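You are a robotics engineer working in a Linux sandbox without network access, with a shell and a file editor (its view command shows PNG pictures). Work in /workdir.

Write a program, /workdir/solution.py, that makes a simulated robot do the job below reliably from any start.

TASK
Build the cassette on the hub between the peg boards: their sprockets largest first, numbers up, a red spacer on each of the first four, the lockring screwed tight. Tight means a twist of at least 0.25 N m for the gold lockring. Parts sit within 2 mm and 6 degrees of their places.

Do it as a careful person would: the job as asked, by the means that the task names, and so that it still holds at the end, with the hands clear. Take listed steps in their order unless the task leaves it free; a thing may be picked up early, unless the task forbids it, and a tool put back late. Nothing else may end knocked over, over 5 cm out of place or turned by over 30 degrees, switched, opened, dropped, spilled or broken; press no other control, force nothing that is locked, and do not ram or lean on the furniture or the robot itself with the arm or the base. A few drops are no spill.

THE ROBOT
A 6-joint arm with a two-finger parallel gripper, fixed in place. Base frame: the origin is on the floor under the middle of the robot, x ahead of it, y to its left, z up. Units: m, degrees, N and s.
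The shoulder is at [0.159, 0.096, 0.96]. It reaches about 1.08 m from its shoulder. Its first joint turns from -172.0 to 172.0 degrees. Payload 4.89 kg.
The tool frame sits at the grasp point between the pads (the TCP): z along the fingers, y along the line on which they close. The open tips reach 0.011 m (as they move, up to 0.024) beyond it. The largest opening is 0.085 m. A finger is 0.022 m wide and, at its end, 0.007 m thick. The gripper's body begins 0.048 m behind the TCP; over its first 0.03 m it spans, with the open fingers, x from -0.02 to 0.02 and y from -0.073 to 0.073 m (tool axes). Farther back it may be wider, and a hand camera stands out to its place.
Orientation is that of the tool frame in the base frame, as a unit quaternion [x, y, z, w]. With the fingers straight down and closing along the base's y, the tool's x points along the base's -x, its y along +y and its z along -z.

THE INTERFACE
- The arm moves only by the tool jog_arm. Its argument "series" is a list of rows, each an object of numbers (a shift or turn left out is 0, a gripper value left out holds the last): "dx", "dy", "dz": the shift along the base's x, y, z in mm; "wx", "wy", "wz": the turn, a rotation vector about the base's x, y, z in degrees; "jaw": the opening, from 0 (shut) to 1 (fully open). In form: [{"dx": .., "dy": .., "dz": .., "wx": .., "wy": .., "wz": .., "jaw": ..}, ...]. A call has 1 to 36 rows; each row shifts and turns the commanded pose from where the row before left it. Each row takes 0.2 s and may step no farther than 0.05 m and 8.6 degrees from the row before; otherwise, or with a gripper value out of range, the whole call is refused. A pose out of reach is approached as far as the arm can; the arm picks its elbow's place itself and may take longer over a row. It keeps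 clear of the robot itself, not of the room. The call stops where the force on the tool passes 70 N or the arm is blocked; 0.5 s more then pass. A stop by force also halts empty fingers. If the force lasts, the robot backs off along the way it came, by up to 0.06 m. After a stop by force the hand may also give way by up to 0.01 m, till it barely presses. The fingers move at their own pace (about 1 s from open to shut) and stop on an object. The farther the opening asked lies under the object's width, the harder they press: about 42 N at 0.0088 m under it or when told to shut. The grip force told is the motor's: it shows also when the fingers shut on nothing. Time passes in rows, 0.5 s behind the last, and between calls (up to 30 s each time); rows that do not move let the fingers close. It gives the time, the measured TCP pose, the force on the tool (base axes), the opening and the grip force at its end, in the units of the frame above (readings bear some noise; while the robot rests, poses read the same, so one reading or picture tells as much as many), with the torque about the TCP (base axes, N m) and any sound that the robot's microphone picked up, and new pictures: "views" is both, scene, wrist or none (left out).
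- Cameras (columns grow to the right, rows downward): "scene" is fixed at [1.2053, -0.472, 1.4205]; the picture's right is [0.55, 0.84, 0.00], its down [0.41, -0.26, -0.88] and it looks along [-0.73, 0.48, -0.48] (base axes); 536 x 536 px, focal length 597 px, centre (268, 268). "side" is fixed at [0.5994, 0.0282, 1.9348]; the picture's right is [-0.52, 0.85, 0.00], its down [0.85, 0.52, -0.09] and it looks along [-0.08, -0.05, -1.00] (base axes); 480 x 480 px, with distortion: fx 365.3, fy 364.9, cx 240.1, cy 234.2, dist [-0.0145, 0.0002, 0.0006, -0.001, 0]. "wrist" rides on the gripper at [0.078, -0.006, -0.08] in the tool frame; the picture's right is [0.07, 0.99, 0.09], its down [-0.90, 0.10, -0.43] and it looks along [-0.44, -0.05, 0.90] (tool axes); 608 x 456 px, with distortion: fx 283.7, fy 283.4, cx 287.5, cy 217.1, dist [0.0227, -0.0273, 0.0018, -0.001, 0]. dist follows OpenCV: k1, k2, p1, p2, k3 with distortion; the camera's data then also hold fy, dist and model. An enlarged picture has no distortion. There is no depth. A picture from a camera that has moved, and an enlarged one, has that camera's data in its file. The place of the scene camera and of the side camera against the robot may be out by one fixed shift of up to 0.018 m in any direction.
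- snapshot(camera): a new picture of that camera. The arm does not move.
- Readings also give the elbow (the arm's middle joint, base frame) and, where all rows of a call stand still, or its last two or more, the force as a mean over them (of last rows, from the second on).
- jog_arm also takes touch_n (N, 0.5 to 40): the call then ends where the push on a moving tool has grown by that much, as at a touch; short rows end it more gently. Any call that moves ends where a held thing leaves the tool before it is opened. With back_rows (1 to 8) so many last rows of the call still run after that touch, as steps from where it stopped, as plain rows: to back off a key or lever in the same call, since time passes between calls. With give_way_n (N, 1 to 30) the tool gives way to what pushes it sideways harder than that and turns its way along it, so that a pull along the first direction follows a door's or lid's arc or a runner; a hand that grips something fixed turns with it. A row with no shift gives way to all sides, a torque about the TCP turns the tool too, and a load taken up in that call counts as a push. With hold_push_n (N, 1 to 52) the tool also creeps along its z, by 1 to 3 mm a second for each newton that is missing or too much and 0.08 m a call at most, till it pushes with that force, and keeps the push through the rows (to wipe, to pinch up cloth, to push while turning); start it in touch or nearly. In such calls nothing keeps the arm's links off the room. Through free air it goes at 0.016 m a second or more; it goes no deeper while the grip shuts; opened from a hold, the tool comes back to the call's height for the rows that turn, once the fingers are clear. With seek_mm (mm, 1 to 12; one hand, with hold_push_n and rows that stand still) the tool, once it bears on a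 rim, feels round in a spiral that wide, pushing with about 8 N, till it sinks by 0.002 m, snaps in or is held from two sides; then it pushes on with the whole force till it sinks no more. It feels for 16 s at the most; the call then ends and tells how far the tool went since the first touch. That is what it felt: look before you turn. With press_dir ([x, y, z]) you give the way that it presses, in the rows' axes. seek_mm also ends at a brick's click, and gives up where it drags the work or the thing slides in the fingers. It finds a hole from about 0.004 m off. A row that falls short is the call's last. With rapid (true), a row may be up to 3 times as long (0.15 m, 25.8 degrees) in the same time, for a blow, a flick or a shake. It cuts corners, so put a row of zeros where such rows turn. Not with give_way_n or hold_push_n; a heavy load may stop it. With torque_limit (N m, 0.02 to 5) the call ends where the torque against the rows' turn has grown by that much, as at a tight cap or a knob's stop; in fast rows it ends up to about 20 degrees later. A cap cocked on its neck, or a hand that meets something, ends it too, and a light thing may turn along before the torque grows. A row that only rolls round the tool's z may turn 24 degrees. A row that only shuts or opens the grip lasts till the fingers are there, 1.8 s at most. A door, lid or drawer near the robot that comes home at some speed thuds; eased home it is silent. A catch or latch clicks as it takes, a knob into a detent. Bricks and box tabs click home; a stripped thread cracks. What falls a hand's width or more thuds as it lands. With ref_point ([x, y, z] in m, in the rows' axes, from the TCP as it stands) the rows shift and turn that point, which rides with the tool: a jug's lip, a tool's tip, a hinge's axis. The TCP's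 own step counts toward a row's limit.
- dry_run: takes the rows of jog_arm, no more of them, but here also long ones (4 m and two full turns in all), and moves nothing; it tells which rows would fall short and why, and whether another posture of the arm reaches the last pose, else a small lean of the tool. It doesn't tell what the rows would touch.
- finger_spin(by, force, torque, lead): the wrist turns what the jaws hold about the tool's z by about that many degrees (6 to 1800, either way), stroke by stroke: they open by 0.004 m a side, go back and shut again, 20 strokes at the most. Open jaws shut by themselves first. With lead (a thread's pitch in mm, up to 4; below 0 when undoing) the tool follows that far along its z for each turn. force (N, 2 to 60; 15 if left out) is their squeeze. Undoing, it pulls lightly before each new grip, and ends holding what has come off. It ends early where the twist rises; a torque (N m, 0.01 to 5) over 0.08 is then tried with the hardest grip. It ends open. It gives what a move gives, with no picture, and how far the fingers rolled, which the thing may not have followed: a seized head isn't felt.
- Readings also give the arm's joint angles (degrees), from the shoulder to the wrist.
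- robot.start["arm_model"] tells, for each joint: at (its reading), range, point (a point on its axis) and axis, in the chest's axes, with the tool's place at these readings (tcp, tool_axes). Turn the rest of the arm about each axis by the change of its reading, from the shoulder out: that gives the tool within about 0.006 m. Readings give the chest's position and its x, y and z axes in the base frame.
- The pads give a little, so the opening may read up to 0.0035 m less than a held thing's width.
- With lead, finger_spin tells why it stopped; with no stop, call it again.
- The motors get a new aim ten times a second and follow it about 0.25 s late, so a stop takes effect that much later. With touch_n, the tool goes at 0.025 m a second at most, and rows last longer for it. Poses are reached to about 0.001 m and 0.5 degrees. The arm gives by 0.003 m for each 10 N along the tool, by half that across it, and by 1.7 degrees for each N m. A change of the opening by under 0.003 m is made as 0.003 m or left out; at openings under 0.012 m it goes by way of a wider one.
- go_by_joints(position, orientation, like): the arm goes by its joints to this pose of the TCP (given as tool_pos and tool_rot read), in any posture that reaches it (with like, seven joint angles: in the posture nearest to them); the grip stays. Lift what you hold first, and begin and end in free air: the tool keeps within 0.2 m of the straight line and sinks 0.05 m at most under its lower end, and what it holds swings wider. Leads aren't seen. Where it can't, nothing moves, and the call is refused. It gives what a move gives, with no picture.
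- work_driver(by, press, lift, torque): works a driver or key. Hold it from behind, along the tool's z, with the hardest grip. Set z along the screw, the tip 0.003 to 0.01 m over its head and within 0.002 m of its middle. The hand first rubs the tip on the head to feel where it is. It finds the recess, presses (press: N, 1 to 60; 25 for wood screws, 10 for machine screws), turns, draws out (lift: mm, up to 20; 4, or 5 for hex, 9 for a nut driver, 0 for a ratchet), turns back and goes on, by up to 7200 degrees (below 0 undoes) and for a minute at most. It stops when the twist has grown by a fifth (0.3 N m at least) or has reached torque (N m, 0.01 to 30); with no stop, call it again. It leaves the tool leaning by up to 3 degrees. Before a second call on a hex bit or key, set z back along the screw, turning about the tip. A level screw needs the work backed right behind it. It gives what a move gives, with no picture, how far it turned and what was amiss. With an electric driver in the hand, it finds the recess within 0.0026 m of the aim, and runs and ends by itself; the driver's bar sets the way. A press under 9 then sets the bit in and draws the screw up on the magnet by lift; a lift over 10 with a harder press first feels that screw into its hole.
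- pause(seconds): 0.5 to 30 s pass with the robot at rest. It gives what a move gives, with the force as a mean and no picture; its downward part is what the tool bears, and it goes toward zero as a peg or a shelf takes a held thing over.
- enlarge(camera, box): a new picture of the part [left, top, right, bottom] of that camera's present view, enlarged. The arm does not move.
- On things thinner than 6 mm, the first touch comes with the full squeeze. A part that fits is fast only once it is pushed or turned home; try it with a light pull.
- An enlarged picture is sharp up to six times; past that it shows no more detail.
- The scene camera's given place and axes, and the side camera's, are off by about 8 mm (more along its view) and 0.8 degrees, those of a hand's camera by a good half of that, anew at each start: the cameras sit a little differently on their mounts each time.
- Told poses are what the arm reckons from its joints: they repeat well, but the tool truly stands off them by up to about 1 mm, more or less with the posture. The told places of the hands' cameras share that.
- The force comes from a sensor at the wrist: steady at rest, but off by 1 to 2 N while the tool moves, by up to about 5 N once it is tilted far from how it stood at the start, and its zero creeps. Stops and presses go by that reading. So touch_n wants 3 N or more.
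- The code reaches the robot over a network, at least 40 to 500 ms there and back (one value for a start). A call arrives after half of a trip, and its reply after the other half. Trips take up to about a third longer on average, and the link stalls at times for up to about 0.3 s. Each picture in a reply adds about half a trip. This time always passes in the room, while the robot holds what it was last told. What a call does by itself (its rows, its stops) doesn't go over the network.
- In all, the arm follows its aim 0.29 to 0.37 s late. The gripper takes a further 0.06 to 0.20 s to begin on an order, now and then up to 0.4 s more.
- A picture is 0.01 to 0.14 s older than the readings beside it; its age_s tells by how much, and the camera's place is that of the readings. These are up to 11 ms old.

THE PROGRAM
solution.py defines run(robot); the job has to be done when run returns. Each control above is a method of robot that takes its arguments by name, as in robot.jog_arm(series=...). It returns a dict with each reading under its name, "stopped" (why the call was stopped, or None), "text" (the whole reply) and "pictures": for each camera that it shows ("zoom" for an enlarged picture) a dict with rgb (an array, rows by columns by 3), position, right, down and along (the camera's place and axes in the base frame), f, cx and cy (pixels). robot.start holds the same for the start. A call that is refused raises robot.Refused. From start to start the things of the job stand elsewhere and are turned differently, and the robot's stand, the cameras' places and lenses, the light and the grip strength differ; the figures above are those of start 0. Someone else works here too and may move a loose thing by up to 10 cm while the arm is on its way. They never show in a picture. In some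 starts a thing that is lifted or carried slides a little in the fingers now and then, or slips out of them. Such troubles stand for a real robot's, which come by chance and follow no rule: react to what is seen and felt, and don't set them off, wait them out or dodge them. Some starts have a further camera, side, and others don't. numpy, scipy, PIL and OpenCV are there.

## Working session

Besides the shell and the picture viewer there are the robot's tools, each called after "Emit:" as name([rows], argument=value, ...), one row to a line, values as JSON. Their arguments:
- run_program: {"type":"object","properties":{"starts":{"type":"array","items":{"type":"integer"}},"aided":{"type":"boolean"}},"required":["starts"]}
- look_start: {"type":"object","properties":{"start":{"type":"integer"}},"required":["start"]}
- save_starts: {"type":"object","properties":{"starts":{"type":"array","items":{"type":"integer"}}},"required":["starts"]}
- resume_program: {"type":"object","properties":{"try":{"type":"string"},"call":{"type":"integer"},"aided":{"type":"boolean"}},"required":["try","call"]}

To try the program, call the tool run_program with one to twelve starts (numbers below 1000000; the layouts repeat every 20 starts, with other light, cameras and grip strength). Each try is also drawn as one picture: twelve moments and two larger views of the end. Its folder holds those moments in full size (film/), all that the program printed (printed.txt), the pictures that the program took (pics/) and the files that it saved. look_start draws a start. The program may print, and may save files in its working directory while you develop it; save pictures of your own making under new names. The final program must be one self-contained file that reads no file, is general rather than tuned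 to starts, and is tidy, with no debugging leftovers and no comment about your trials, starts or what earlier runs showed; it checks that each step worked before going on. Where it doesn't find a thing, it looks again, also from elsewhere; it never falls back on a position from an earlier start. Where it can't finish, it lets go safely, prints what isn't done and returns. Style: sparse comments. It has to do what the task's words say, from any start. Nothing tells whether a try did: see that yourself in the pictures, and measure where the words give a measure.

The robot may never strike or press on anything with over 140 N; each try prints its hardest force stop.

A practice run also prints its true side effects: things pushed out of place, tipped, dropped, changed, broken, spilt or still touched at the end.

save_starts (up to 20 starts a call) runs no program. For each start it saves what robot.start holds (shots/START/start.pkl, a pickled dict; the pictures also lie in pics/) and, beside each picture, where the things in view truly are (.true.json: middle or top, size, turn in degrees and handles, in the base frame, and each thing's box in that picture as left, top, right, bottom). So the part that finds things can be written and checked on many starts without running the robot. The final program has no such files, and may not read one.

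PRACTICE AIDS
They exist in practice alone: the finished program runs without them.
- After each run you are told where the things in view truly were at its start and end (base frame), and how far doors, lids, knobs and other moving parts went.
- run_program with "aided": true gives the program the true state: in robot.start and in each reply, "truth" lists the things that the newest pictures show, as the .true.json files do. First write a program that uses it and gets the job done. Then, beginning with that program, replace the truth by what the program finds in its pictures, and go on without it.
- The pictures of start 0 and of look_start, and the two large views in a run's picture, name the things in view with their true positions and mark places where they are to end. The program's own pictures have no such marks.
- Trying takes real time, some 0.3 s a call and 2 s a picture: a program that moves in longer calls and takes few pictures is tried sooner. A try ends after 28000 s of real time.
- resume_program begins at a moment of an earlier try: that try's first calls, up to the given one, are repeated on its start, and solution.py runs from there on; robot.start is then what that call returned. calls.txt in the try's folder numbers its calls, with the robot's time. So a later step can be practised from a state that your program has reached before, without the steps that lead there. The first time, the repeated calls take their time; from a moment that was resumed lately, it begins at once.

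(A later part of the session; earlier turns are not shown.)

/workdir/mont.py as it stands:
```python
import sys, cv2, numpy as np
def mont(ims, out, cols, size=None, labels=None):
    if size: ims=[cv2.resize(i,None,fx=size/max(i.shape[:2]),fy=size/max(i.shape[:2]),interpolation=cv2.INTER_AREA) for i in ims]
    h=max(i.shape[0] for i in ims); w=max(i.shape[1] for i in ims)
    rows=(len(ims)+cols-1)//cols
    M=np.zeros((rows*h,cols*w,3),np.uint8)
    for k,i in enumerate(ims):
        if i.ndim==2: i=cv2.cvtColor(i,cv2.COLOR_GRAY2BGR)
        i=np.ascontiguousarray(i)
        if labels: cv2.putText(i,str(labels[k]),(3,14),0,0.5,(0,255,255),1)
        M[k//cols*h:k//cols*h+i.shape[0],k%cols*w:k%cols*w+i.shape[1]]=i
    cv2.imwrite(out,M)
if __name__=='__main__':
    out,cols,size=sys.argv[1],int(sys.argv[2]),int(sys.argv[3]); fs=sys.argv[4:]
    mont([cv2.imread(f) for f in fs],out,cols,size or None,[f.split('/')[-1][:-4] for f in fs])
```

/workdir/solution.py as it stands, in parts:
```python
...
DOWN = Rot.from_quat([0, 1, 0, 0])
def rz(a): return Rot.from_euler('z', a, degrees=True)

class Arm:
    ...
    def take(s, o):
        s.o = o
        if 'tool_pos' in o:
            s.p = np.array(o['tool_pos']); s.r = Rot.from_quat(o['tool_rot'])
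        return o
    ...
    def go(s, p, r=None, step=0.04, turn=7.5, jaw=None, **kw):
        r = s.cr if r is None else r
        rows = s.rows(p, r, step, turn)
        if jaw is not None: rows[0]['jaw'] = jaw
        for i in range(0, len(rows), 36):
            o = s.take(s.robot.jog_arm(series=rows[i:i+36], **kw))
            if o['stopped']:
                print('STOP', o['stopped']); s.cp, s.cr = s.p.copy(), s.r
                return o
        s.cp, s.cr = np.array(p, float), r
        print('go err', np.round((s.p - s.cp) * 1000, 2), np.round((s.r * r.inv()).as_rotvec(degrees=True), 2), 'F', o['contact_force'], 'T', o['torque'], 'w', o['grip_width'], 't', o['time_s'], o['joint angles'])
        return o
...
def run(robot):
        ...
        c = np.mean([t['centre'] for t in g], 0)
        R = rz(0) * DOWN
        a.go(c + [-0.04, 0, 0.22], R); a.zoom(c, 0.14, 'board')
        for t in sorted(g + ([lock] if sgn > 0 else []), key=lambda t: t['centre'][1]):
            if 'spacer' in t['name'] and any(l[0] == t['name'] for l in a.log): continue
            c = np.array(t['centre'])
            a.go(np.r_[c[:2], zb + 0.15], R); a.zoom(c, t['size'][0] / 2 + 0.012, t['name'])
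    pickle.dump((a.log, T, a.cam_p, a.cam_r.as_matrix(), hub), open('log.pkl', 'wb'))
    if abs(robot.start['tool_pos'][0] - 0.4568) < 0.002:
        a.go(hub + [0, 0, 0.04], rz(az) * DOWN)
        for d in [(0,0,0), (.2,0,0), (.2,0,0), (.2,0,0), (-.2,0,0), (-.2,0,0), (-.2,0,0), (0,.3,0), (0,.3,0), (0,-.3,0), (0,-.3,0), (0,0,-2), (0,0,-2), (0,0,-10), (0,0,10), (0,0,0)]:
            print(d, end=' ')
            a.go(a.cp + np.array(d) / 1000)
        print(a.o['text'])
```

Emit:
run_program(starts=[0], aided=true)

```text
start 0: the program ran to its end; ended at 83 s after 56 calls; force stops 0; side effects: none; picture: runs/003_start0/film.png
truly, at the start (base frame, m): twenty-one tooth sprocket middle [0.629, 0.256, 0.932], turned -96.0 degrees; red cassette spacer middle [0.532, 0.153, 0.906], turned 89.0 degrees; nineteen tooth sprocket middle [0.742, -0.341, 0.932], turned -68.0 degrees; red cassette spacer middle [0.547, 0.078, 0.906], turned 75.0 degrees; seventeen tooth sprocket middle [0.647, 0.129, 0.905], turned 91.0 degrees; red cassette spacer middle [0.631, -0.356, 0.906], turned -80.0 degrees; fifteen tooth sprocket middle [0.714, -0.21, 0.905], turned -76.0 degrees; red cassette spacer middle [0.619, -0.27, 0.906], turned -81.0 degrees; thirteen tooth sprocket middle [0.521, 0.237, 0.905], turned -87.0 degrees; eleven tooth sprocket middle [0.607, -0.197, 0.907], turned 112.0 degrees; gold lockring middle [0.56, -0.078, 0.891], turned -121.0 degrees; peg board middle [0.673, -0.27, 0.909], turned -80.0 degrees
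truly, at the end (base frame, m): twenty-one tooth sprocket middle [0.629, 0.256, 0.932], turned -96.0 degrees; red cassette spacer middle [0.532, 0.153, 0.906], turned 89.0 degrees; nineteen tooth sprocket middle [0.742, -0.341, 0.932], turned -68.0 degrees; red cassette spacer middle [0.547, 0.078, 0.906], turned 75.0 degrees; seventeen tooth sprocket middle [0.647, 0.129, 0.905], turned 91.0 degrees; red cassette spacer middle [0.631, -0.356, 0.906], turned -80.0 degrees; fifteen tooth sprocket middle [0.714, -0.21, 0.905], turned -76.0 degrees; red cassette spacer middle [0.619, -0.27, 0.906], turned -81.0 degrees; thirteen tooth sprocket middle [0.521, 0.237, 0.905], turned -87.0 degrees; eleven tooth sprocket middle [0.607, -0.197, 0.907], turned 112.0 degrees; gold lockring middle [0.56, -0.078, 0.891], turned -121.0 degrees; greasy cog middle [0.833, 0.066, 0.889], turned -151.0 degrees; peg board middle [0.585, 0.17, 0.909], turned -81.0 degrees; greasy chain middle [0.873, -0.083, 0.891], turned -11.0 degrees; greasy cog middle [0.818, 0.165, 0.889], turned -171.0 degrees; peg board middle [0.673, -0.27, 0.909], turned -80.0 degrees
truly, parts that move: hub bearing slides from 0 (shut) to 7 (open) mm: 0 at the start, 0 to 0 on the way, 0 at the end; rim gauge arm turns from 0 (shut) to 60 (open) degrees: 60 at the start, 60 to 60 on the way, 60 at the end; bare wheel turns from 0 (shut) to 360 (open) degrees: -0 at the start, -0 to -0 on the way, -0 at the end
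-0.7, 0.5, 0.1] T [-0.07, -0.09, -0.01] w 0.0851 t 67.3 [-14.1, 15.8, 0.0, 89.0, 104.9, 90.0, -11.9]
(-0.2, 0, 0) go err [-1.52  1.05 -0.9 ] [-0.   -0.11  0.01] F [-0.6, 0.5, 0.3] T [-0.06, -0.09, 0.0] w 0.0851 t 68.6 [-14.1, 15.8, 0.0, 89.0, 104.9, 90.0, -11.9]
(-0.2, 0, 0) go err [-1.42  1.05 -1.  ] [-0.   -0.11  0.01] F [-0.6, 0.5, 0.0] T [-0.08, -0.08, 0.0] w 0.0851 t 69.9 [-14.1, 15.8, 0.0, 89.0, 104.9, 90.0, -11.9]
(-0.2, 0, 0) go err [-1.12  1.05 -0.9 ] [-0.   -0.11  0.01] F [-0.4, 0.7, 0.1] T [-0.09, -0.05, 0.0] w 0.0851 t 71.1 [-14.1, 15.8, 0.0, 89.0, 104.9, 90.0, -11.9]
(0, 0.3, 0) go err [-1.12  0.75 -1.  ] [-0.   -0.11  0.01] F [-0.3, 0.9, 0.2] T [-0.13, -0.05, -0.01] w 0.0851 t 72.4 [-14.1, 15.8, 0.0, 89.0, 104.9, 90.0, -11.9]
(0, 0.3, 0) go err [-1.22  0.45 -1.  ] [-0.   -0.11  0.01] F [-0.6, 0.6, 0.3] T [-0.08, -0.07, -0.01] w 0.0851 t 73.7 [-14.1, 15.8, 0.0, 89.0, 104.9, 90.0, -11.9]
(0, -0.3, 0) go err [-1.12  0.75 -0.9 ] [-0.   -0.11  0.01] F [-0.7, 0.7, 0.3] T [-0.1, -0.1, -0.01] w 0.0851 t 75.0 [-14.1, 15.8, 0.0, 89.0, 104.9, 90.0, -11.9]
(0, -0.3, 0) go err [-1.12  1.05 -0.9 ] [-0.   -0.11  0.01] F [-0.7, 0.3, 0.0] T [-0.04, -0.1, 0.0] w 0.0851 t 76.3 [-14.1, 15.8, 0.0, 89.0, 104.9, 90.0, -11.9]
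(0, 0, -2) go err [-1.22  0.95 -0.9 ] [-0.   -0.11  0.01] F [0.0, -0.1, 0.1] T [0.0, 0.0, 0.0] w 0.0851 t 77.6 [-14.1, 15.8, 0.0, 89.2, 105.2, 90.0, -11.9]
(0, 0, -2) go err [-1.22  1.05 -0.6 ] [-0.   -0.11  0.01] F [-0.2, 0.7, -0.3] T [-0.1, -0.02, 0.01] w 0.0851 t 78.8 [-14.1, 15.9, 0.0, 89.5, 105.5, 90.0, -11.9]
(0, 0, -10) go err [-1.02  1.15 -0.2 ] [-0.   -0.11  0.01] F [0.2, -0.1, -0.2] T [0.0, 0.03, 0.02] w 0.0851 t 80.1 [-14.1, 16.3, 0.0, 90.4, 106.8, 90.0, -11.9]
(0, 0, 10) go err [-1.42  1.05 -1.  ] [-0.   -0.11  0.01] F [0.0, 0.0, -0.5] T [-0.01, 0.01, -0.01] w 0.0851 t 81.5 [-14.1, 15.9, 0.0, 89.5, 105.5, 90.0, -11.9]
(0, 0, 0) go err [-1.42  0.95 -1.  ] [-0.   -0.11  0.01] F [-0.3, 0.0, -0.5] T [0.0, -0.05, 0.0] w 0.0851 t 82.7 [-14.1, 15.9, 0.0, 89.5, 105.5, 90.0, -11.9]
time_s: 82.7
tool_pos: [0.6694, -0.0154, 1.023]
tool_rot: [0.019, 1.0, 0.0, 0.001]
contact_force: [-0.3, 0.0, -0.5]
mean force: [-0.15, -0.05, -0.52]
torque: [0.0, -0.05, 0.0]
grip_width: 0.0851
grasp_force: 0.0
joint angles: [-14.1, 15.9, 0.0, 89.5, 105.5, 90.0, -11.9]
elbow: [0.1751, -0.0222, 1.3689]
joints allow a turn about the tool's z of: [180.0, -160.0]
chest position: [0.0001, 0.0001, 0.9599]
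chest axes: [[1.0, 0.0, 0.0], [0.0, 1.0, 0.0], [0.0, 0.0, 1.0]]
```

```bash
cd /workdir && cut -c1-130 runs/003_start0/printed.txt | head -30; python3 mont.py view/a.png 4 450 $(ls runs/003_start0/pics/*.png | tail -n +4 | head -12)
```

```text
go err [-0.6  0.4 -0.2] [-0.09  0.24  0.13] F [0.2, 0.1, 0.1] T [-0.02, 0.01, 0.0] w 0.0851 t 1.3 [-36.5, -3.8, 0.0, 77.8, 73.9, 9
go err [-0.05  0.5  -0.1 ] [ 0.12  0.11 -0.22] F [0.0, 0.1, -0.3] T [-0.03, -0.01, -0.02] w 0.0851 t 4.2 [-13.1, 24.0, 0.0, 62.2, 
hub [ 0.67082317 -0.01634644  0.988     ] [ 0.61354545 -0.05445455  0.90918182]
go err [-0.6  -0.02 -0.3 ] [ 0.12  0.11 -0.22] F [0.7, -0.2, 0.0] T [0.02, 0.09, 0.01] w 0.0851 t 6.5 [-12.4, 26.2, 0.0, 73.0, 99.
go err [-0.32  0.25 -0.6 ] [ 0.23 -0.12 -0.22] F [0.1, -0.2, -0.7] T [0.02, 0.02, 0.0] w 0.0851 t 8.6 [-14.3, 16.2, 0.0, 89.9, 106
go err [-0.22  0.45  0.4 ] [ 0.    0.16 -0.08] F [-0.1, -0.3, -0.3] T [0.04, -0.01, -0.01] w 0.0851 t 12.8 [-14.2, 16.0, 0.0, 88.4
go err [-0.52  0.15 -0.1 ] [-0.08 -0.08  0.08] F [0.1, -0.1, -0.6] T [0.0, 0.01, -0.01] w 0.0851 t 19.3 [-14.2, 15.9, 0.0, 88.8, 1
go err [-0.92  0.36 -0.32] [ 0.07 -0.03  0.18] F [0.2, 0.0, 0.5] T [-0.03, 0.05, 0.02] w 0.0851 t 23.6 [-25.4, 17.5, 0.0, 86.5, 93
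go err [-1.03 -0.37 -0.12] [-0.07  0.09 -0.07] F [-0.2, 0.8, -0.7] T [-0.13, -0.01, -0.01] w 0.0851 t 26.8 [-2.5, 18.3, 0.0, 88.1,
go err [-0.28  0.36  0.15] [-0.24 -0.07  0.06] F [1.0, -0.1, -0.6] T [0.05, 0.09, -0.01] w 0.0851 t 29.4 [-16.2, 6.0, 0.0, 106.1, 
go err [-0.72 -0.05 -0.8 ] [-0.12 -0.11  0.01] F [-0.1, 0.1, -0.7] T [-0.03, 0.0, -0.01] w 0.0851 t 31.7 [-14.2, 14.0, 0.0, 75.0, 
go err [-0.9 -0.2 -0.7] [ 0.11 -0.23 -0.11] F [-0.1, 0.2, -0.3] T [-0.03, 0.01, 0.01] w 0.0851 t 34.8 [-38.5, 16.2, 0.0, 73.2, 89.
go err [-0.9  0.1 -1.5] [ 0.    0.11 -0.11] F [0.2, 0.0, 0.0] T [-0.01, 0.02, 0.01] w 0.0851 t 37.3 [-43.5, 24.1, 0.0, 76.7, 100.8
go err [-1.2  0.8 -1.1] [-0.11  0.23 -0.11] F [-0.4, 0.0, -0.3] T [-0.01, -0.06, 0.0] w 0.0851 t 39.6 [-36.7, 37.4, 0.0, 56.0, 93.
go err [-0.9  0.6 -0.8] [-0.23  0.   -0.11] F [0.3, -0.2, -0.2] T [0.04, 0.05, 0.0] w 0.0851 t 42.1 [-29.0, 26.0, 0.0, 74.0, 100.1
go err [-0.6  0.  -1. ] [-0.11 -0.23 -0.11] F [0.5, -0.1, -0.3] T [0.01, 0.08, 0.0] w 0.0851 t 44.3 [-33.1, 11.7, 0.0, 93.5, 105.3
go err [-1.3  0.8 -0.4] [-0.23  0.   -0.11] F [0.1, 0.1, -0.4] T [0.0, 0.01, -0.01] w 0.0851 t 48.0 [4.6, -0.7, 0.0, 92.6, 91.8, 9
go err [-1.4  0.6 -1.1] [ 0.11  0.   -0.11] F [-0.1, 0.6, 0.1] T [-0.1, -0.01, 0.01] w 0.0851 t 51.1 [-24.2, 1.4, 0.0, 105.0, 106.
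go err [-1.5  1.  -0.9] [-0.23  0.11 -0.23] F [-0.3, 0.0, -0.2] T [0.0, -0.07, 0.01] w 0.0851 t 53.9 [-0.3, 14.4, 0.0, 90.0, 104.2
go err [-1.4  0.5 -0.9] [-0.23 -0.11 -0.23] F [0.0, -0.2, -0.6] T [0.04, 0.0, 0.0] w 0.0851 t 56.7 [12.4, 3.2, 0.0, 103.2, 106.4, 
go err [-1.8  0.9 -1.4] [-0.11  0.23 -0.11] F [-0.2, -0.3, 0.0] T [0.01, -0.05, 0.01] w 0.0851 t 59.0 [12.0, 17.5, 0.0, 86.0, 103.
go err [-1.12  0.95 -0.9 ] [ 0.11 -0.12  0.01] F [-0.3, 0.2, 0.2] T [-0.04, -0.03, 0.01] w 0.0851 t 62.2 [-14.2, 15.8, 0.0, 89.0, 
(0, 0, 0) go err [-1.12  1.05 -0.9 ] [-0.   -0.11  0.01] F [-0.2, 0.5, 0.2] T [-0.08, -0.02, 0.0] w 0.0851 t 63.5 [-14.1, 15.8, 0.
(0.2, 0, 0) go err [-1.32  1.05 -0.9 ] [-0.   -0.11  0.01] F [-0.5, 0.6, -0.2] T [-0.09, -0.07, -0.01] w 0.0851 t 64.8 [-14.1, 15.
(0.2, 0, 0) go err [-1.52  1.05 -0.9 ] [-0.   -0.11  0.01] F [-0.5, 0.6, 0.2] T [-0.08, -0.07, -0.01] w 0.0851 t 66.1 [-14.1, 15.8
(0.2, 0, 0) go err [-1.72  1.05 -0.9 ] [-0.   -0.11  0.01] F [-0.7, 0.5, 0.1] T [-0.07, -0.09, -0.01] w 0.0851 t 67.3 [-14.1, 15.8
(-0.2, 0, 0) go err [-1.52  1.05 -0.9 ] [-0.   -0.11  0.01] F [-0.6, 0.5, 0.3] T [-0.06, -0.09, 0.0] w 0.0851 t 68.6 [-14.1, 15.8,
(-0.2, 0, 0) go err [-1.42  1.05 -1.  ] [-0.   -0.11  0.01] F [-0.6, 0.5, 0.0] T [-0.08, -0.08, 0.0] w 0.0851 t 69.9 [-14.1, 15.8,
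(-0.2, 0, 0) go err [-1.12  1.05 -0.9 ] [-0.   -0.11  0.01] F [-0.4, 0.7, 0.1] T [-0.09, -0.05, 0.0] w 0.0851 t 71.1 [-14.1, 15.8,
(0, 0.3, 0) go err [-1.12  0.75 -1.  ] [-0.   -0.11  0.01] F [-0.3, 0.9, 0.2] T [-0.13, -0.05, -0.01] w 0.0851 t 72.4 [-14.1, 15.8
```

View /workdir/view/a.png

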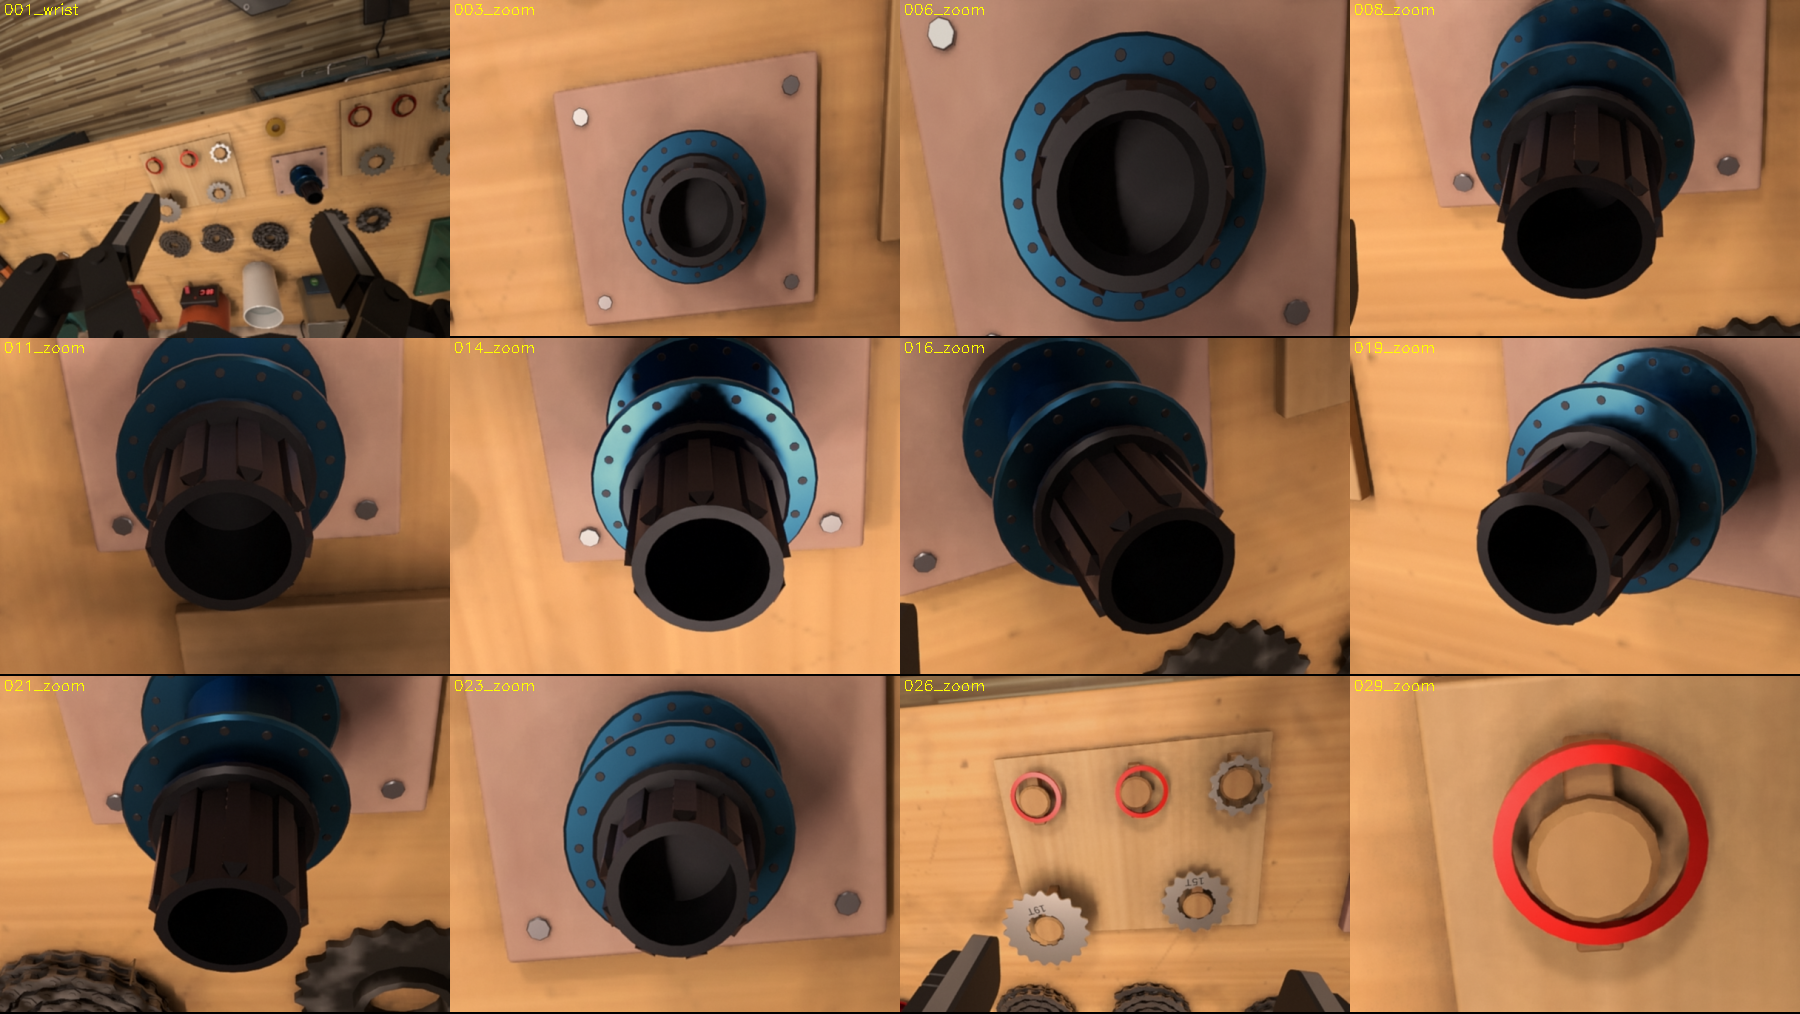

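```bash
cd /workdir && python3 - <<'E'
s=open('solution.py').read()
i=s.index("    if abs(robot.start['tool_pos'][0] - 0.4568)")
s=s[:i]+'''
    a.go(hub + [0, 0, 0.05], rz(az) * DOWN)
    rec = []
    def J(tag, rows, **kw):
        p0 = a.p.copy()
        o = a.take(robot.jog_arm(series=[dict(dx=float(r[0]), dy=float(r[1]), dz=float(r[2])) for r in rows], **kw))
        rec.append((tag, np.sum(rows, 0), (a.p - p0) * 1000, o['time_s']))
    for d in [(0,0,0)] + [(.3,0,0)] * 6 + [(-.3,0,0)] * 6 + [(0,.5,0)] * 4 + [(0,-.5,0)] * 4: J('plain', [d])
    for d in [(0,0,0)] * 2 + [(.2,0,0)] * 3 + [(-.2,0,0)] * 3 + [(0,.2,0)] * 3 + [(0,-.2,0)] * 3: J('outback', [np.add(d, (2, 2, 2)), (-1, -1, -1), (-1, -1, -1), (0, 0, 0)])
    for d in [(0,0,-1)] * 4 : J('touch', [d], touch_n=3)
    for d in [(0,0,-5)] * 2 : J('touch', [d], touch_n=3)
    pickle.dump(rec, open('rec.pkl', 'wb'))
'''
s=s.replace("        print('go err'","        if 0: print('go err'")
open('solution.py','w').write(s)
E
```

```text
(no output)
```

Emit:
run_program(starts=[1,2,3,5,7,9,11,16], aided=true)

```text
start 1: the program ran to its end; ended at 104 s after 81 calls; force stops 0; side effects: none; picture: runs/004_start1/film.png
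truly, at the start (base frame, m): twenty-one tooth sprocket middle [0.686, -0.038, 0.928], turned 77.0 degrees; red cassette spacer middle [0.504, -0.632, 0.902], turned 76.0 degrees; nineteen tooth sprocket middle [0.612, -0.64, 0.928], turned 80.0 degrees; red cassette spacer middle [0.557, -0.195, 0.902], turned -86.0 degrees; seventeen tooth sprocket middle [0.63, -0.509, 0.901], turned 103.0 degrees; red cassette spacer middle [0.522, -0.472, 0.902], turned -110.0 degrees; fifteen tooth sprocket middle [0.669, -0.17, 0.901], turned 93.0 degrees; red cassette spacer middle [0.517, -0.544, 0.902], turned -99.0 degrees; thirteen tooth sprocket middle [0.574, -0.032, 0.901], turned -94.0 degrees; eleven tooth sprocket middle [0.566, -0.114, 0.903], turned -94.0 degrees; gold lockring middle [0.516, -0.335, 0.887], turned 176.0 degrees
truly, at the end (base frame, m): twenty-one tooth sprocket middle [0.686, -0.038, 0.928], turned 77.0 degrees; red cassette spacer middle [0.504, -0.632, 0.902], turned 76.0 degrees; nineteen tooth sprocket middle [0.612, -0.64, 0.928], turned 80.0 degrees; red cassette spacer middle [0.557, -0.195, 0.902], turned -86.0 degrees; seventeen tooth sprocket middle [0.63, -0.509, 0.901], turned 103.0 degrees; red cassette spacer middle [0.522, -0.472, 0.902], turned -110.0 degrees; fifteen tooth sprocket middle [0.669, -0.17, 0.901], turned 93.0 degrees; red cassette spacer middle [0.517, -0.544, 0.902], turned -99.0 degrees; thirteen tooth sprocket middle [0.574, -0.032, 0.901], turned -94.0 degrees; eleven tooth sprocket middle [0.566, -0.114, 0.903], turned -94.0 degrees; gold lockring middle [0.516, -0.335, 0.887], turned 176.0 degrees; greasy cog middle [0.805, -0.272, 0.884], turned 14.0 degrees; greasy chain middle [0.792, -0.402, 0.886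], turned -6.0 degrees; peg board middle [0.622, -0.115, 0.905], turned -96.0 degrees; greasy cog middle [0.815, -0.173, 0.884], turned 174.0 degrees; peg board middle [0.568, -0.558, 0.905], turned -96.0 degrees
truly, parts that move: ultrasonic bath start key slides from 0 (shut) to 3 (open) mm: -0 at the start, -0 to -0 on the way, -0 at the end; ultrasonic bath lid turns from 0 (shut) to 100 (open) degrees: -0 at the start, -0 to -0 on the way, -0 at the end; rim gauge arm turns from 0 (shut) to 60 (open) degrees: 60 at the start, 60 to 60 on the way, 60 at the end; bare wheel turns from 0 (shut) to 360 (open) degrees: -0 at the start, -0.1 to -0 on the way, -0.1 at the end; spares top drawer slides from 0 (shut) to 420 (open) mm: 0 at the start, 0 to 0 on the way, 0 at the end
hub [ 0.62681666 -0.31147018  0.983     ] [ 0.57754545 -0.33463636  0.90518182]
STOP stopped in row 8: the arm was blocked (hand on something outside); the commanded pose is now the measured one

start 2: the program ran to its end; ended at 93 s after 81 calls; force stops 2, the hardest at 131 N; side effects: none; picture: runs/004_start2/film.png
truly, at the start (base frame, m): twenty-one tooth sprocket middle [0.723, -0.432, 0.918], turned 78.0 degrees; red cassette spacer middle [0.563, 0.055, 0.893], turned -80.0 degrees; nineteen tooth sprocket middle [0.688, 0.092, 0.918], turned -97.0 degrees; red cassette spacer middle [0.541, -0.018, 0.893], turned 99.0 degrees; seventeen tooth sprocket middle [0.692, -0.308, 0.892], turned -92.0 degrees; red cassette spacer middle [0.586, -0.305, 0.893], turned -91.0 degrees; fifteen tooth sprocket middle [0.644, -0.025, 0.892], turned 116.0 degrees; red cassette spacer middle [0.619, -0.453, 0.893], turned -96.0 degrees; thirteen tooth sprocket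 middle [0.59, 0.13, 0.892], turned -101.0 degrees; eleven tooth sprocket middle [0.606, -0.38, 0.894], turned 115.0 degrees; gold lockring middle [0.573, -0.144, 0.879], turned 152.0 degrees
truly, at the end (base frame, m): twenty-one tooth sprocket middle [0.723, -0.432, 0.918], turned 78.0 degrees; red cassette spacer middle [0.563, 0.055, 0.893], turned -80.0 degrees; nineteen tooth sprocket middle [0.688, 0.092, 0.918], turned -97.0 degrees; red cassette spacer middle [0.541, -0.018, 0.893], turned 99.0 degrees; seventeen tooth sprocket middle [0.692, -0.308, 0.892], turned -92.0 degrees; red cassette spacer middle [0.586, -0.305, 0.893], turned -91.0 degrees; fifteen tooth sprocket middle [0.644, -0.025, 0.892], turned 116.0 degrees; red cassette spacer middle [0.619, -0.453, 0.893], turned -96.0 degrees; thirteen tooth sprocket middle [0.59, 0.13, 0.892], turned -101.0 degrees; eleven tooth sprocket middle [0.606, -0.38, 0.894], turned 115.0 degrees; gold lockring middle [0.573, -0.144, 0.879], turned 152.0 degrees; greasy cog middle [0.831, -0.098, 0.876], turned -150.0 degrees; greasy chain middle [0.853, -0.226, 0.878], turned 10.0 degrees; peg board middle [0.655, -0.372, 0.896], turned -77.0 degrees; greasy cog middle [0.814, 0.0, 0.876], turned -170.0 degrees; peg board middle [0.615, 0.043, 0.896], turned -109.0 degrees
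truly, parts that move: rim gauge arm turns from 0 (shut) to 60 (open) degrees: 60 at the start, 60 to 60 on the way, 60 at the end; bare wheel turns from 0 (shut) to 360 (open) degrees: -14.3 at the start, -18.1 to -13.3 on the way, -13.3 at the end; spares top drawer slides from 0 (shut) to 420 (open) mm: 0 at the start, 0 to 0 on the way, 0 at the end
hub [ 0.66930479 -0.18664084  0.976     ] [ 0.62045455 -0.16254545  0.89609091]
STOP stopped in row 4: the force on the tool passed its limit at 131 N (the readings are from after the stop); the commanded pose is now the measured one
STOP stopped in row 6: the force on the tool passed its limit at 123 N (the readings are from after the stop); the commanded pose is now the measured one

start 3: the program ran to its end; ended at 107 s after 81 calls; force stops 0; side effects: none; picture: runs/004_start3/film.png
truly, at the start (base frame, m): twenty-one tooth sprocket middle [0.555, 0.046, 0.925], turned 102.0 degrees; red cassette spacer middle [0.447, -0.034, 0.899], turned -98.0 degrees; nineteen tooth sprocket middle [0.569, -0.517, 0.925], turned -105.0 degrees; red cassette spacer middle [0.445, -0.103, 0.899], turned 101.0 degrees; seventeen tooth sprocket middle [0.549, -0.083, 0.899], turned -82.0 degrees; red cassette spacer middle [0.474, -0.545, 0.899], turned -67.0 degrees; fifteen tooth sprocket middle [0.54, -0.398, 0.899], turned -83.0 degrees; red cassette spacer middle [0.455, -0.468, 0.899], turned -103.0 degrees; thirteen tooth sprocket middle [0.45, 0.045, 0.899], turned -81.0 degrees; eleven tooth sprocket middle [0.436, -0.389, 0.9], turned 109.0 degrees; gold lockring middle [0.405, -0.241, 0.886], turned -112.0 degrees; rim gauge arm middle [0.747, 0.027, 1.016], turned to 60.0 degrees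 (shut 0.0, open 60.0); rim gauge feeler middle [0.808, 0.06, 1.017], slid to -0.0 (shut 0.0, open 0.006); bare wheel middle [0.882, 0.115, 1.217], turned to -0.0 degrees (shut 0.0, open 360.0); peg board middle [0.498, -0.027, 0.903], turned -91.0 degrees; greasy cog middle [0.696, -0.12, 0.884], turned 179.0 degrees
truly, at the end (base frame, m): twenty-one tooth sprocket middle [0.555, 0.046, 0.925], turned 102.0 degrees; red cassette spacer middle [0.447, -0.034, 0.899], turned -98.0 degrees; nineteen tooth sprocket middle [0.569, -0.517, 0.925], turned -105.0 degrees; red cassette spacer middle [0.445, -0.103, 0.899], turned 101.0 degrees; seventeen tooth sprocket middle [0.549, -0.083, 0.899], turned -82.0 degrees; red cassette spacer middle [0.474, -0.545, 0.899], turned -67.0 degrees; fifteen tooth sprocket middle [0.54, -0.398, 0.899], turned -83.0 degrees; red cassette spacer middle [0.455, -0.468, 0.899], turned -103.0 degrees; thirteen tooth sprocket middle [0.45, 0.045, 0.899], turned -81.0 degrees; eleven tooth sprocket middle [0.436, -0.389, 0.9], turned 109.0 degrees; gold lockring middle [0.405, -0.241, 0.886], turned -112.0 degrees; greasy chain middle [0.69, -0.35, 0.885], turned 179.0 degrees; greasy cog middle [0.693, -0.22, 0.883], turned -161.0 degrees; peg board middle [0.505, -0.458, 0.903], turned -77.0 degrees; greasy cog middle [0.696, -0.12, 0.884], turned 179.0 degrees; peg board middle [0.498, -0.027, 0.903], turned -91.0 degrees
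truly, parts that move: rim gauge arm turns from 0 (shut) to 60 (open) degrees: 60 at the start, 60 to 60 on the way, 60 at the end; rim gauge feeler slides from 0 (shut) to 6 (open) mm: -0 at the start, -0 to -0 on the way, -0 at the end; bare wheel turns from 0 (shut) to 360 (open) degrees: -0 at the start, -0 to -0 on the way, -0 at the end; hub bearing slides from 0 (shut) to 7 (open) mm: 0 at the start, 0 to 0 on the way, 0 at the end; spares top drawer slides from 0 (shut) to 420 (open) mm: 0 at the start, 0 to 0 on the way, 0 at the end
hub [ 0.52248139 -0.27741131  0.982     ] [ 0.48409091 -0.24427273  0.90263636]

start 5: the program ran to its end; ended at 97 s after 81 calls; force stops 0; side effects: none; picture: runs/004_start5/film.png
truly, at the start (base frame, m): twenty-one tooth sprocket middle [0.797, -0.444, 0.937], turned -89.0 degrees; red cassette spacer middle [0.627, 0.004, 0.912], turned 90.0 degrees; nineteen tooth sprocket middle [0.718, 0.161, 0.937], turned -112.0 degrees; red cassette spacer middle [0.694, -0.424, 0.912], turned -81.0 degrees; seventeen tooth sprocket middle [0.73, 0.037, 0.911], turned -98.0 degrees; red cassette spacer middle [0.714, -0.269, 0.912], turned -113.0 degrees; fifteen tooth sprocket middle [0.818, -0.314, 0.911], turned 108.0 degrees; red cassette spacer middle [0.708, -0.344, 0.912], turned -87.0 degrees; thirteen tooth sprocket middle [0.618, 0.154, 0.911], turned -89.0 degrees; eleven tooth sprocket middle [0.625, 0.079, 0.913], turned -93.0 degrees; gold lockring middle [0.659, -0.111, 0.898], turned 110.0 degrees
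truly, at the end (base frame, m): twenty-one tooth sprocket middle [0.797, -0.444, 0.937], turned -89.0 degrees; red cassette spacer middle [0.627, 0.004, 0.912], turned 90.0 degrees; nineteen tooth sprocket middle [0.718, 0.161, 0.937], turned -112.0 degrees; red cassette spacer middle [0.694, -0.424, 0.912], turned -81.0 degrees; seventeen tooth sprocket middle [0.73, 0.037, 0.911], turned -98.0 degrees; red cassette spacer middle [0.714, -0.269, 0.912], turned -113.0 degrees; fifteen tooth sprocket middle [0.818, -0.314, 0.911], turned 108.0 degrees; red cassette spacer middle [0.708, -0.344, 0.912], turned -87.0 degrees; thirteen tooth sprocket middle [0.618, 0.154, 0.911], turned -89.0 degrees; eleven tooth sprocket middle [0.625, 0.079, 0.913], turned -93.0 degrees; gold lockring middle [0.659, -0.111, 0.898], turned 110.0 degrees; greasy chain middle [0.914, -0.16, 0.897], turned -171.0 degrees; greasy cog middle [0.893, -0.031, 0.895], turned -151.0 degrees; peg board middle [0.674, 0.086, 0.915], turned -85.0 degrees; greasy cog middle [0.877, 0.067, 0.895], turned -171.0 degrees; peg board middle [0.756, -0.358, 0.915], turned -98.0 degrees
truly, parts that move: wax pot switch turns from -24 (shut) to 24 (open) degrees: -24 at the start, -24 to -24 on the way, -24 at the end; rim gauge arm turns from 0 (shut) to 60 (open) degrees: 60 at the start, 60 to 60 on the way, 60 at the end; spares top drawer slides from 0 (shut) to 420 (open) mm: 0 at the start, 0 to 0 on the way, 0 at the end
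hub [ 0.7358099 -0.1187979  0.994    ] [ 0.70072727 -0.13372727  0.91509091]

start 7: the program ran to its end; ended at 109 s after 81 calls; force stops 1, the hardest at 174 N; side effects: none; picture: runs/004_start7/film.png
truly, at the start (base frame, m): twenty-one tooth sprocket middle [0.667, -0.322, 0.92], turned 118.0 degrees; red cassette spacer middle [0.453, 0.127, 0.893], turned -87.0 degrees; nineteen tooth sprocket middle [0.52, 0.253, 0.92], turned 93.0 degrees; red cassette spacer middle [0.49, 0.053, 0.893], turned -65.0 degrees; seventeen tooth sprocket middle [0.625, -0.2, 0.893], turned -49.0 degrees; red cassette spacer middle [0.515, -0.203, 0.893], turned 96.0 degrees; fifteen tooth sprocket middle [0.571, 0.13, 0.893], turned -59.0 degrees; red cassette spacer middle [0.536, -0.278, 0.893], turned 101.0 degrees; thirteen tooth sprocket middle [0.42, 0.207, 0.893], turned 128.0 degrees; eleven tooth sprocket middle [0.562, -0.356, 0.894], turned -68.0 degrees; gold lockring middle [0.46, -0.075, 0.879], turned 119.0 degrees; rim gauge arm middle [0.694, 0.305, 1.009], turned to 60.0 degrees (shut 0.0, open 60.0); peg board middle [0.504, 0.156, 0.897], turned -64.0 degrees; bare wheel middle [0.801, 0.425, 1.21], turned to -0.0 degrees (shut 0.0, open 360.0)
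truly, at the end (base frame, m): twenty-one tooth sprocket middle [0.667, -0.322, 0.92], turned 118.0 degrees; red cassette spacer middle [0.453, 0.127, 0.893], turned -87.0 degrees; nineteen tooth sprocket middle [0.52, 0.253, 0.92], turned 93.0 degrees; red cassette spacer middle [0.49, 0.053, 0.893], turned -65.0 degrees; seventeen tooth sprocket middle [0.625, -0.2, 0.893], turned -49.0 degrees; red cassette spacer middle [0.515, -0.203, 0.893], turned 96.0 degrees; fifteen tooth sprocket middle [0.571, 0.13, 0.893], turned -59.0 degrees; red cassette spacer middle [0.536, -0.278, 0.893], turned 101.0 degrees; thirteen tooth sprocket middle [0.42, 0.207, 0.893], turned 128.0 degrees; eleven tooth sprocket middle [0.562, -0.356, 0.894], turned -68.0 degrees; gold lockring middle [0.46, -0.075, 0.879], turned 119.0 degrees; greasy cog middle [0.706, 0.052, 0.876], turned -146.0 degrees; greasy chain middle [0.736, -0.075, 0.878], turned -166.0 degrees; peg board middle [0.504, 0.156, 0.897], turned -64.0 degrees; peg board middle [0.592, -0.267, 0.897], turned -72.0 degrees; greasy cog middle [0.682, 0.149, 0.876], turned -166.0 degrees
truly, parts that move: rim gauge arm turns from 0 (shut) to 60 (open) degrees: 60 at the start, 60 to 60 on the way, 60 at the end; bare wheel turns from 0 (shut) to 360 (open) degrees: -0 at the start, -0.6 to -0 on the way, -0.5 at the end; spares top drawer slides from 0 (shut) to 420 (open) mm: 0 at the start, 0 to 0 on the way, 0 at the end
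hub [ 0.55392703 -0.04618701  0.975     ] [ 0.529      -0.06036364  0.89672727]
STOP stopped in row 6: the force on the tool passed its limit at 174 N (the readings are from after the stop); the commanded pose is now the measured one

start 9: the program ran to its end; ended at 110 s after 81 calls; force stops 0; side effects: none; picture: runs/004_start9/film.png
truly, at the start (base frame, m): twenty-one tooth sprocket middle [0.658, -0.13, 0.939], turned -102.0 degrees; red cassette spacer middle [0.534, -0.19, 0.912], turned -102.0 degrees; nineteen tooth sprocket middle [0.552, -0.676, 0.939], turned -110.0 degrees; red cassette spacer middle [0.517, -0.268, 0.912], turned -102.0 degrees; seventeen tooth sprocket middle [0.63, -0.261, 0.912], turned -102.0 degrees; red cassette spacer middle [0.505, -0.486, 0.912], turned -110.0 degrees; fifteen tooth sprocket middle [0.597, -0.55, 0.912], turned -110.0 degrees; red cassette spacer middle [0.478, -0.56, 0.912], turned -110.0 degrees; thirteen tooth sprocket middle [0.551, -0.108, 0.912], turned -102.0 degrees; eleven tooth sprocket middle [0.45, -0.64, 0.913], turned -110.0 degrees; gold lockring middle [0.503, -0.369, 0.898], turned -76.0 degrees; peg board middle [0.588, -0.196, 0.916], turned -102.0 degrees; rim gauge arm middle [0.85, -0.114, 1.027], turned to 60.0 degrees (shut 0.0, open 60.0)
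truly, at the end (base frame, m): twenty-one tooth sprocket middle [0.658, -0.13, 0.939], turned -102.0 degrees; red cassette spacer middle [0.534, -0.19, 0.912], turned -102.0 degrees; nineteen tooth sprocket middle [0.552, -0.676, 0.939], turned -110.0 degrees; red cassette spacer middle [0.517, -0.268, 0.912], turned -102.0 degrees; seventeen tooth sprocket middle [0.63, -0.261, 0.912], turned -102.0 degrees; red cassette spacer middle [0.505, -0.486, 0.912], turned -110.0 degrees; fifteen tooth sprocket middle [0.597, -0.55, 0.912], turned -110.0 degrees; red cassette spacer middle [0.478, -0.56, 0.912], turned -110.0 degrees; thirteen tooth sprocket middle [0.551, -0.108, 0.912], turned -102.0 degrees; eleven tooth sprocket middle [0.45, -0.64, 0.913], turned -110.0 degrees; gold lockring middle [0.503, -0.369, 0.898], turned -76.0 degrees; greasy cog middle [0.77, -0.354, 0.895], turned 12.0 degrees; greasy chain middle [0.752, -0.483, 0.896], turned 172.0 degrees; peg board middle [0.588, -0.196, 0.916], turned -102.0 degrees; peg board middle [0.528, -0.583, 0.916], turned -110.0 degrees; greasy cog middle [0.783, -0.255, 0.895], turned 172.0 degrees
truly, parts that move: rim gauge arm turns from 0 (shut) to 60 (open) degrees: 60 at the start, 60 to 60 on the way, 60 at the end; spares top drawer slides from 0 (shut) to 420 (open) mm: 56.7 at the start, 56.7 to 56.7 on the way, 56.7 at the end
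hub [ 0.59111983 -0.38777544  0.994     ] [ 0.54318182 -0.38527273  0.91572727]

start 11: the program ran to its end; ended at 106 s after 81 calls; force stops 1, the hardest at 93 N; side effects: none; picture: runs/004_start11/film.png
truly, at the start (base frame, m): twenty-one tooth sprocket middle [0.513, -0.048, 0.921], turned 97.0 degrees; red cassette spacer middle [0.413, -0.125, 0.896], turned 95.0 degrees; nineteen tooth sprocket middle [0.515, -0.173, 0.895], turned -92.0 degrees; red cassette spacer middle [0.41, -0.203, 0.896], turned 101.0 degrees; seventeen tooth sprocket middle [0.507, -0.466, 0.895], turned -85.0 degrees; red cassette spacer middle [0.428, -0.604, 0.896], turned -93.0 degrees; fifteen tooth sprocket middle [0.528, -0.583, 0.921], turned -64.0 degrees; red cassette spacer middle [0.41, -0.522, 0.896], turned 116.0 degrees; thirteen tooth sprocket middle [0.407, -0.053, 0.895], turned 98.0 degrees; eleven tooth sprocket middle [0.4, -0.451, 0.897], turned 90.0 degrees; gold lockring middle [0.399, -0.348, 0.882], turned 179.0 degrees; rim gauge arm middle [0.74, -0.02, 1.012], turned to 60.0 degrees (shut 0.0, open 60.0); rim gauge feeler middle [0.803, 0.009, 1.013], slid to -0.0 (shut 0.0, open 0.006); bare wheel middle [0.881, 0.059, 1.214], turned to -0.0 degrees (shut 0.0, open 360.0); peg board middle [0.462, -0.122, 0.899], turned -88.0 degrees; greasy cog middle [0.678, -0.163, 0.88], turned 174.0 degrees
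truly, at the end (base frame, m): twenty-one tooth sprocket middle [0.513, -0.048, 0.921], turned 97.0 degrees; red cassette spacer middle [0.413, -0.125, 0.896], turned 95.0 degrees; nineteen tooth sprocket middle [0.515, -0.173, 0.895], turned -92.0 degrees; red cassette spacer middle [0.41, -0.203, 0.896], turned 101.0 degrees; seventeen tooth sprocket middle [0.507, -0.466, 0.895], turned -85.0 degrees; red cassette spacer middle [0.428, -0.604, 0.896], turned -93.0 degrees; fifteen tooth sprocket middle [0.528, -0.583, 0.921], turned -64.0 degrees; red cassette spacer middle [0.41, -0.522, 0.896], turned 116.0 degrees; thirteen tooth sprocket middle [0.407, -0.053, 0.895], turned 98.0 degrees; eleven tooth sprocket middle [0.4, -0.451, 0.897], turned 90.0 degrees; gold lockring middle [0.399, -0.348, 0.882], turned 179.0 degrees; greasy chain middle [0.636, -0.427, 0.881], turned 38.0 degrees; greasy cog middle [0.668, -0.262, 0.88], turned -166.0 degrees; peg board middle [0.464, -0.521, 0.899], turned -81.0 degrees; peg board middle [0.462, -0.122, 0.899], turned -88.0 degrees; greasy cog middle [0.678, -0.163, 0.88], turned 174.0 degrees
truly, parts that move: rim gauge arm turns from 0 (shut) to 60 (open) degrees: 60 at the start, 60 to 60 on the way, 60 at the end; rim gauge feeler slides from 0 (shut) to 6 (open) mm: -0 at the start, -0 to -0 on the way, -0 at the end; bare wheel turns from 0 (shut) to 360 (open) degrees: -0 at the start, -2.8 to -0 on the way, -2.8 at the end; ultrasonic bath start key slides from 0 (shut) to 3 (open) mm: -0 at the start, -0 to -0 on the way, -0 at the end
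hub [ 0.49250397 -0.30212897  0.979     ] [ 0.44818182 -0.32509091  0.89909091]
STOP stopped in row 3: the force on the tool passed its limit at 93 N (the readings are from after the stop); the commanded pose is now the measured one

start 16: the program ran to its end; ended at 95 s after 81 calls; force stops 0; side effects: none; picture: runs/004_start16/film.png
truly, at the start (base frame, m): twenty-one tooth sprocket middle [0.742, 0.076, 0.924], turned -78.0 degrees; red cassette spacer middle [0.65, -0.02, 0.899], turned -85.0 degrees; nineteen tooth sprocket middle [0.764, -0.051, 0.898], turned -70.0 degrees; red cassette spacer middle [0.662, -0.091, 0.899], turned 93.0 degrees; seventeen tooth sprocket middle [0.68, -0.437, 0.898], turned 108.0 degrees; red cassette spacer middle [0.581, -0.409, 0.899], turned -92.0 degrees; fifteen tooth sprocket middle [0.685, -0.557, 0.924], turned -81.0 degrees; red cassette spacer middle [0.578, -0.483, 0.899], turned -87.0 degrees; thirteen tooth sprocket middle [0.637, 0.06, 0.898], turned 110.0 degrees; eleven tooth sprocket middle [0.578, -0.557, 0.9], turned 111.0 degrees; gold lockring middle [0.579, -0.193, 0.885], turned 74.0 degrees; peg board middle [0.631, -0.485, 0.902], turned -90.0 degrees
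truly, at the end (base frame, m): twenty-one tooth sprocket middle [0.742, 0.076, 0.924], turned -78.0 degrees; red cassette spacer middle [0.65, -0.02, 0.899], turned -85.0 degrees; nineteen tooth sprocket middle [0.764, -0.051, 0.898], turned -70.0 degrees; red cassette spacer middle [0.662, -0.091, 0.899], turned 93.0 degrees; seventeen tooth sprocket middle [0.68, -0.437, 0.898], turned 108.0 degrees; red cassette spacer middle [0.581, -0.409, 0.899], turned -92.0 degrees; fifteen tooth sprocket middle [0.685, -0.557, 0.924], turned -81.0 degrees; red cassette spacer middle [0.578, -0.483, 0.899], turned -87.0 degrees; thirteen tooth sprocket middle [0.637, 0.06, 0.898], turned 110.0 degrees; eleven tooth sprocket middle [0.578, -0.557, 0.9], turned 111.0 degrees; gold lockring middle [0.579, -0.193, 0.885], turned 74.0 degrees; greasy chain middle [0.861, -0.3, 0.884], turned -179.0 degrees; greasy cog middle [0.858, -0.17, 0.882], turned -159.0 degrees; peg board middle [0.702, -0.007, 0.902], turned -80.0 degrees; greasy cog middle [0.856, -0.07, 0.883], turned -179.0 degrees; peg board middle [0.631, -0.485, 0.902], turned -90.0 degrees
truly, parts that move: rim gauge arm turns from 0 (shut) to 60 (open) degrees: 60 at the start, 60 to 60 on the way, 60 at the end; spares top drawer slides from 0 (shut) to 420 (open) mm: 0 at the start, 0 to 0 on the way, 0 at the end
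hub [ 0.69164585 -0.23537364  0.982     ] [ 0.64872727 -0.242       0.90209091]
```

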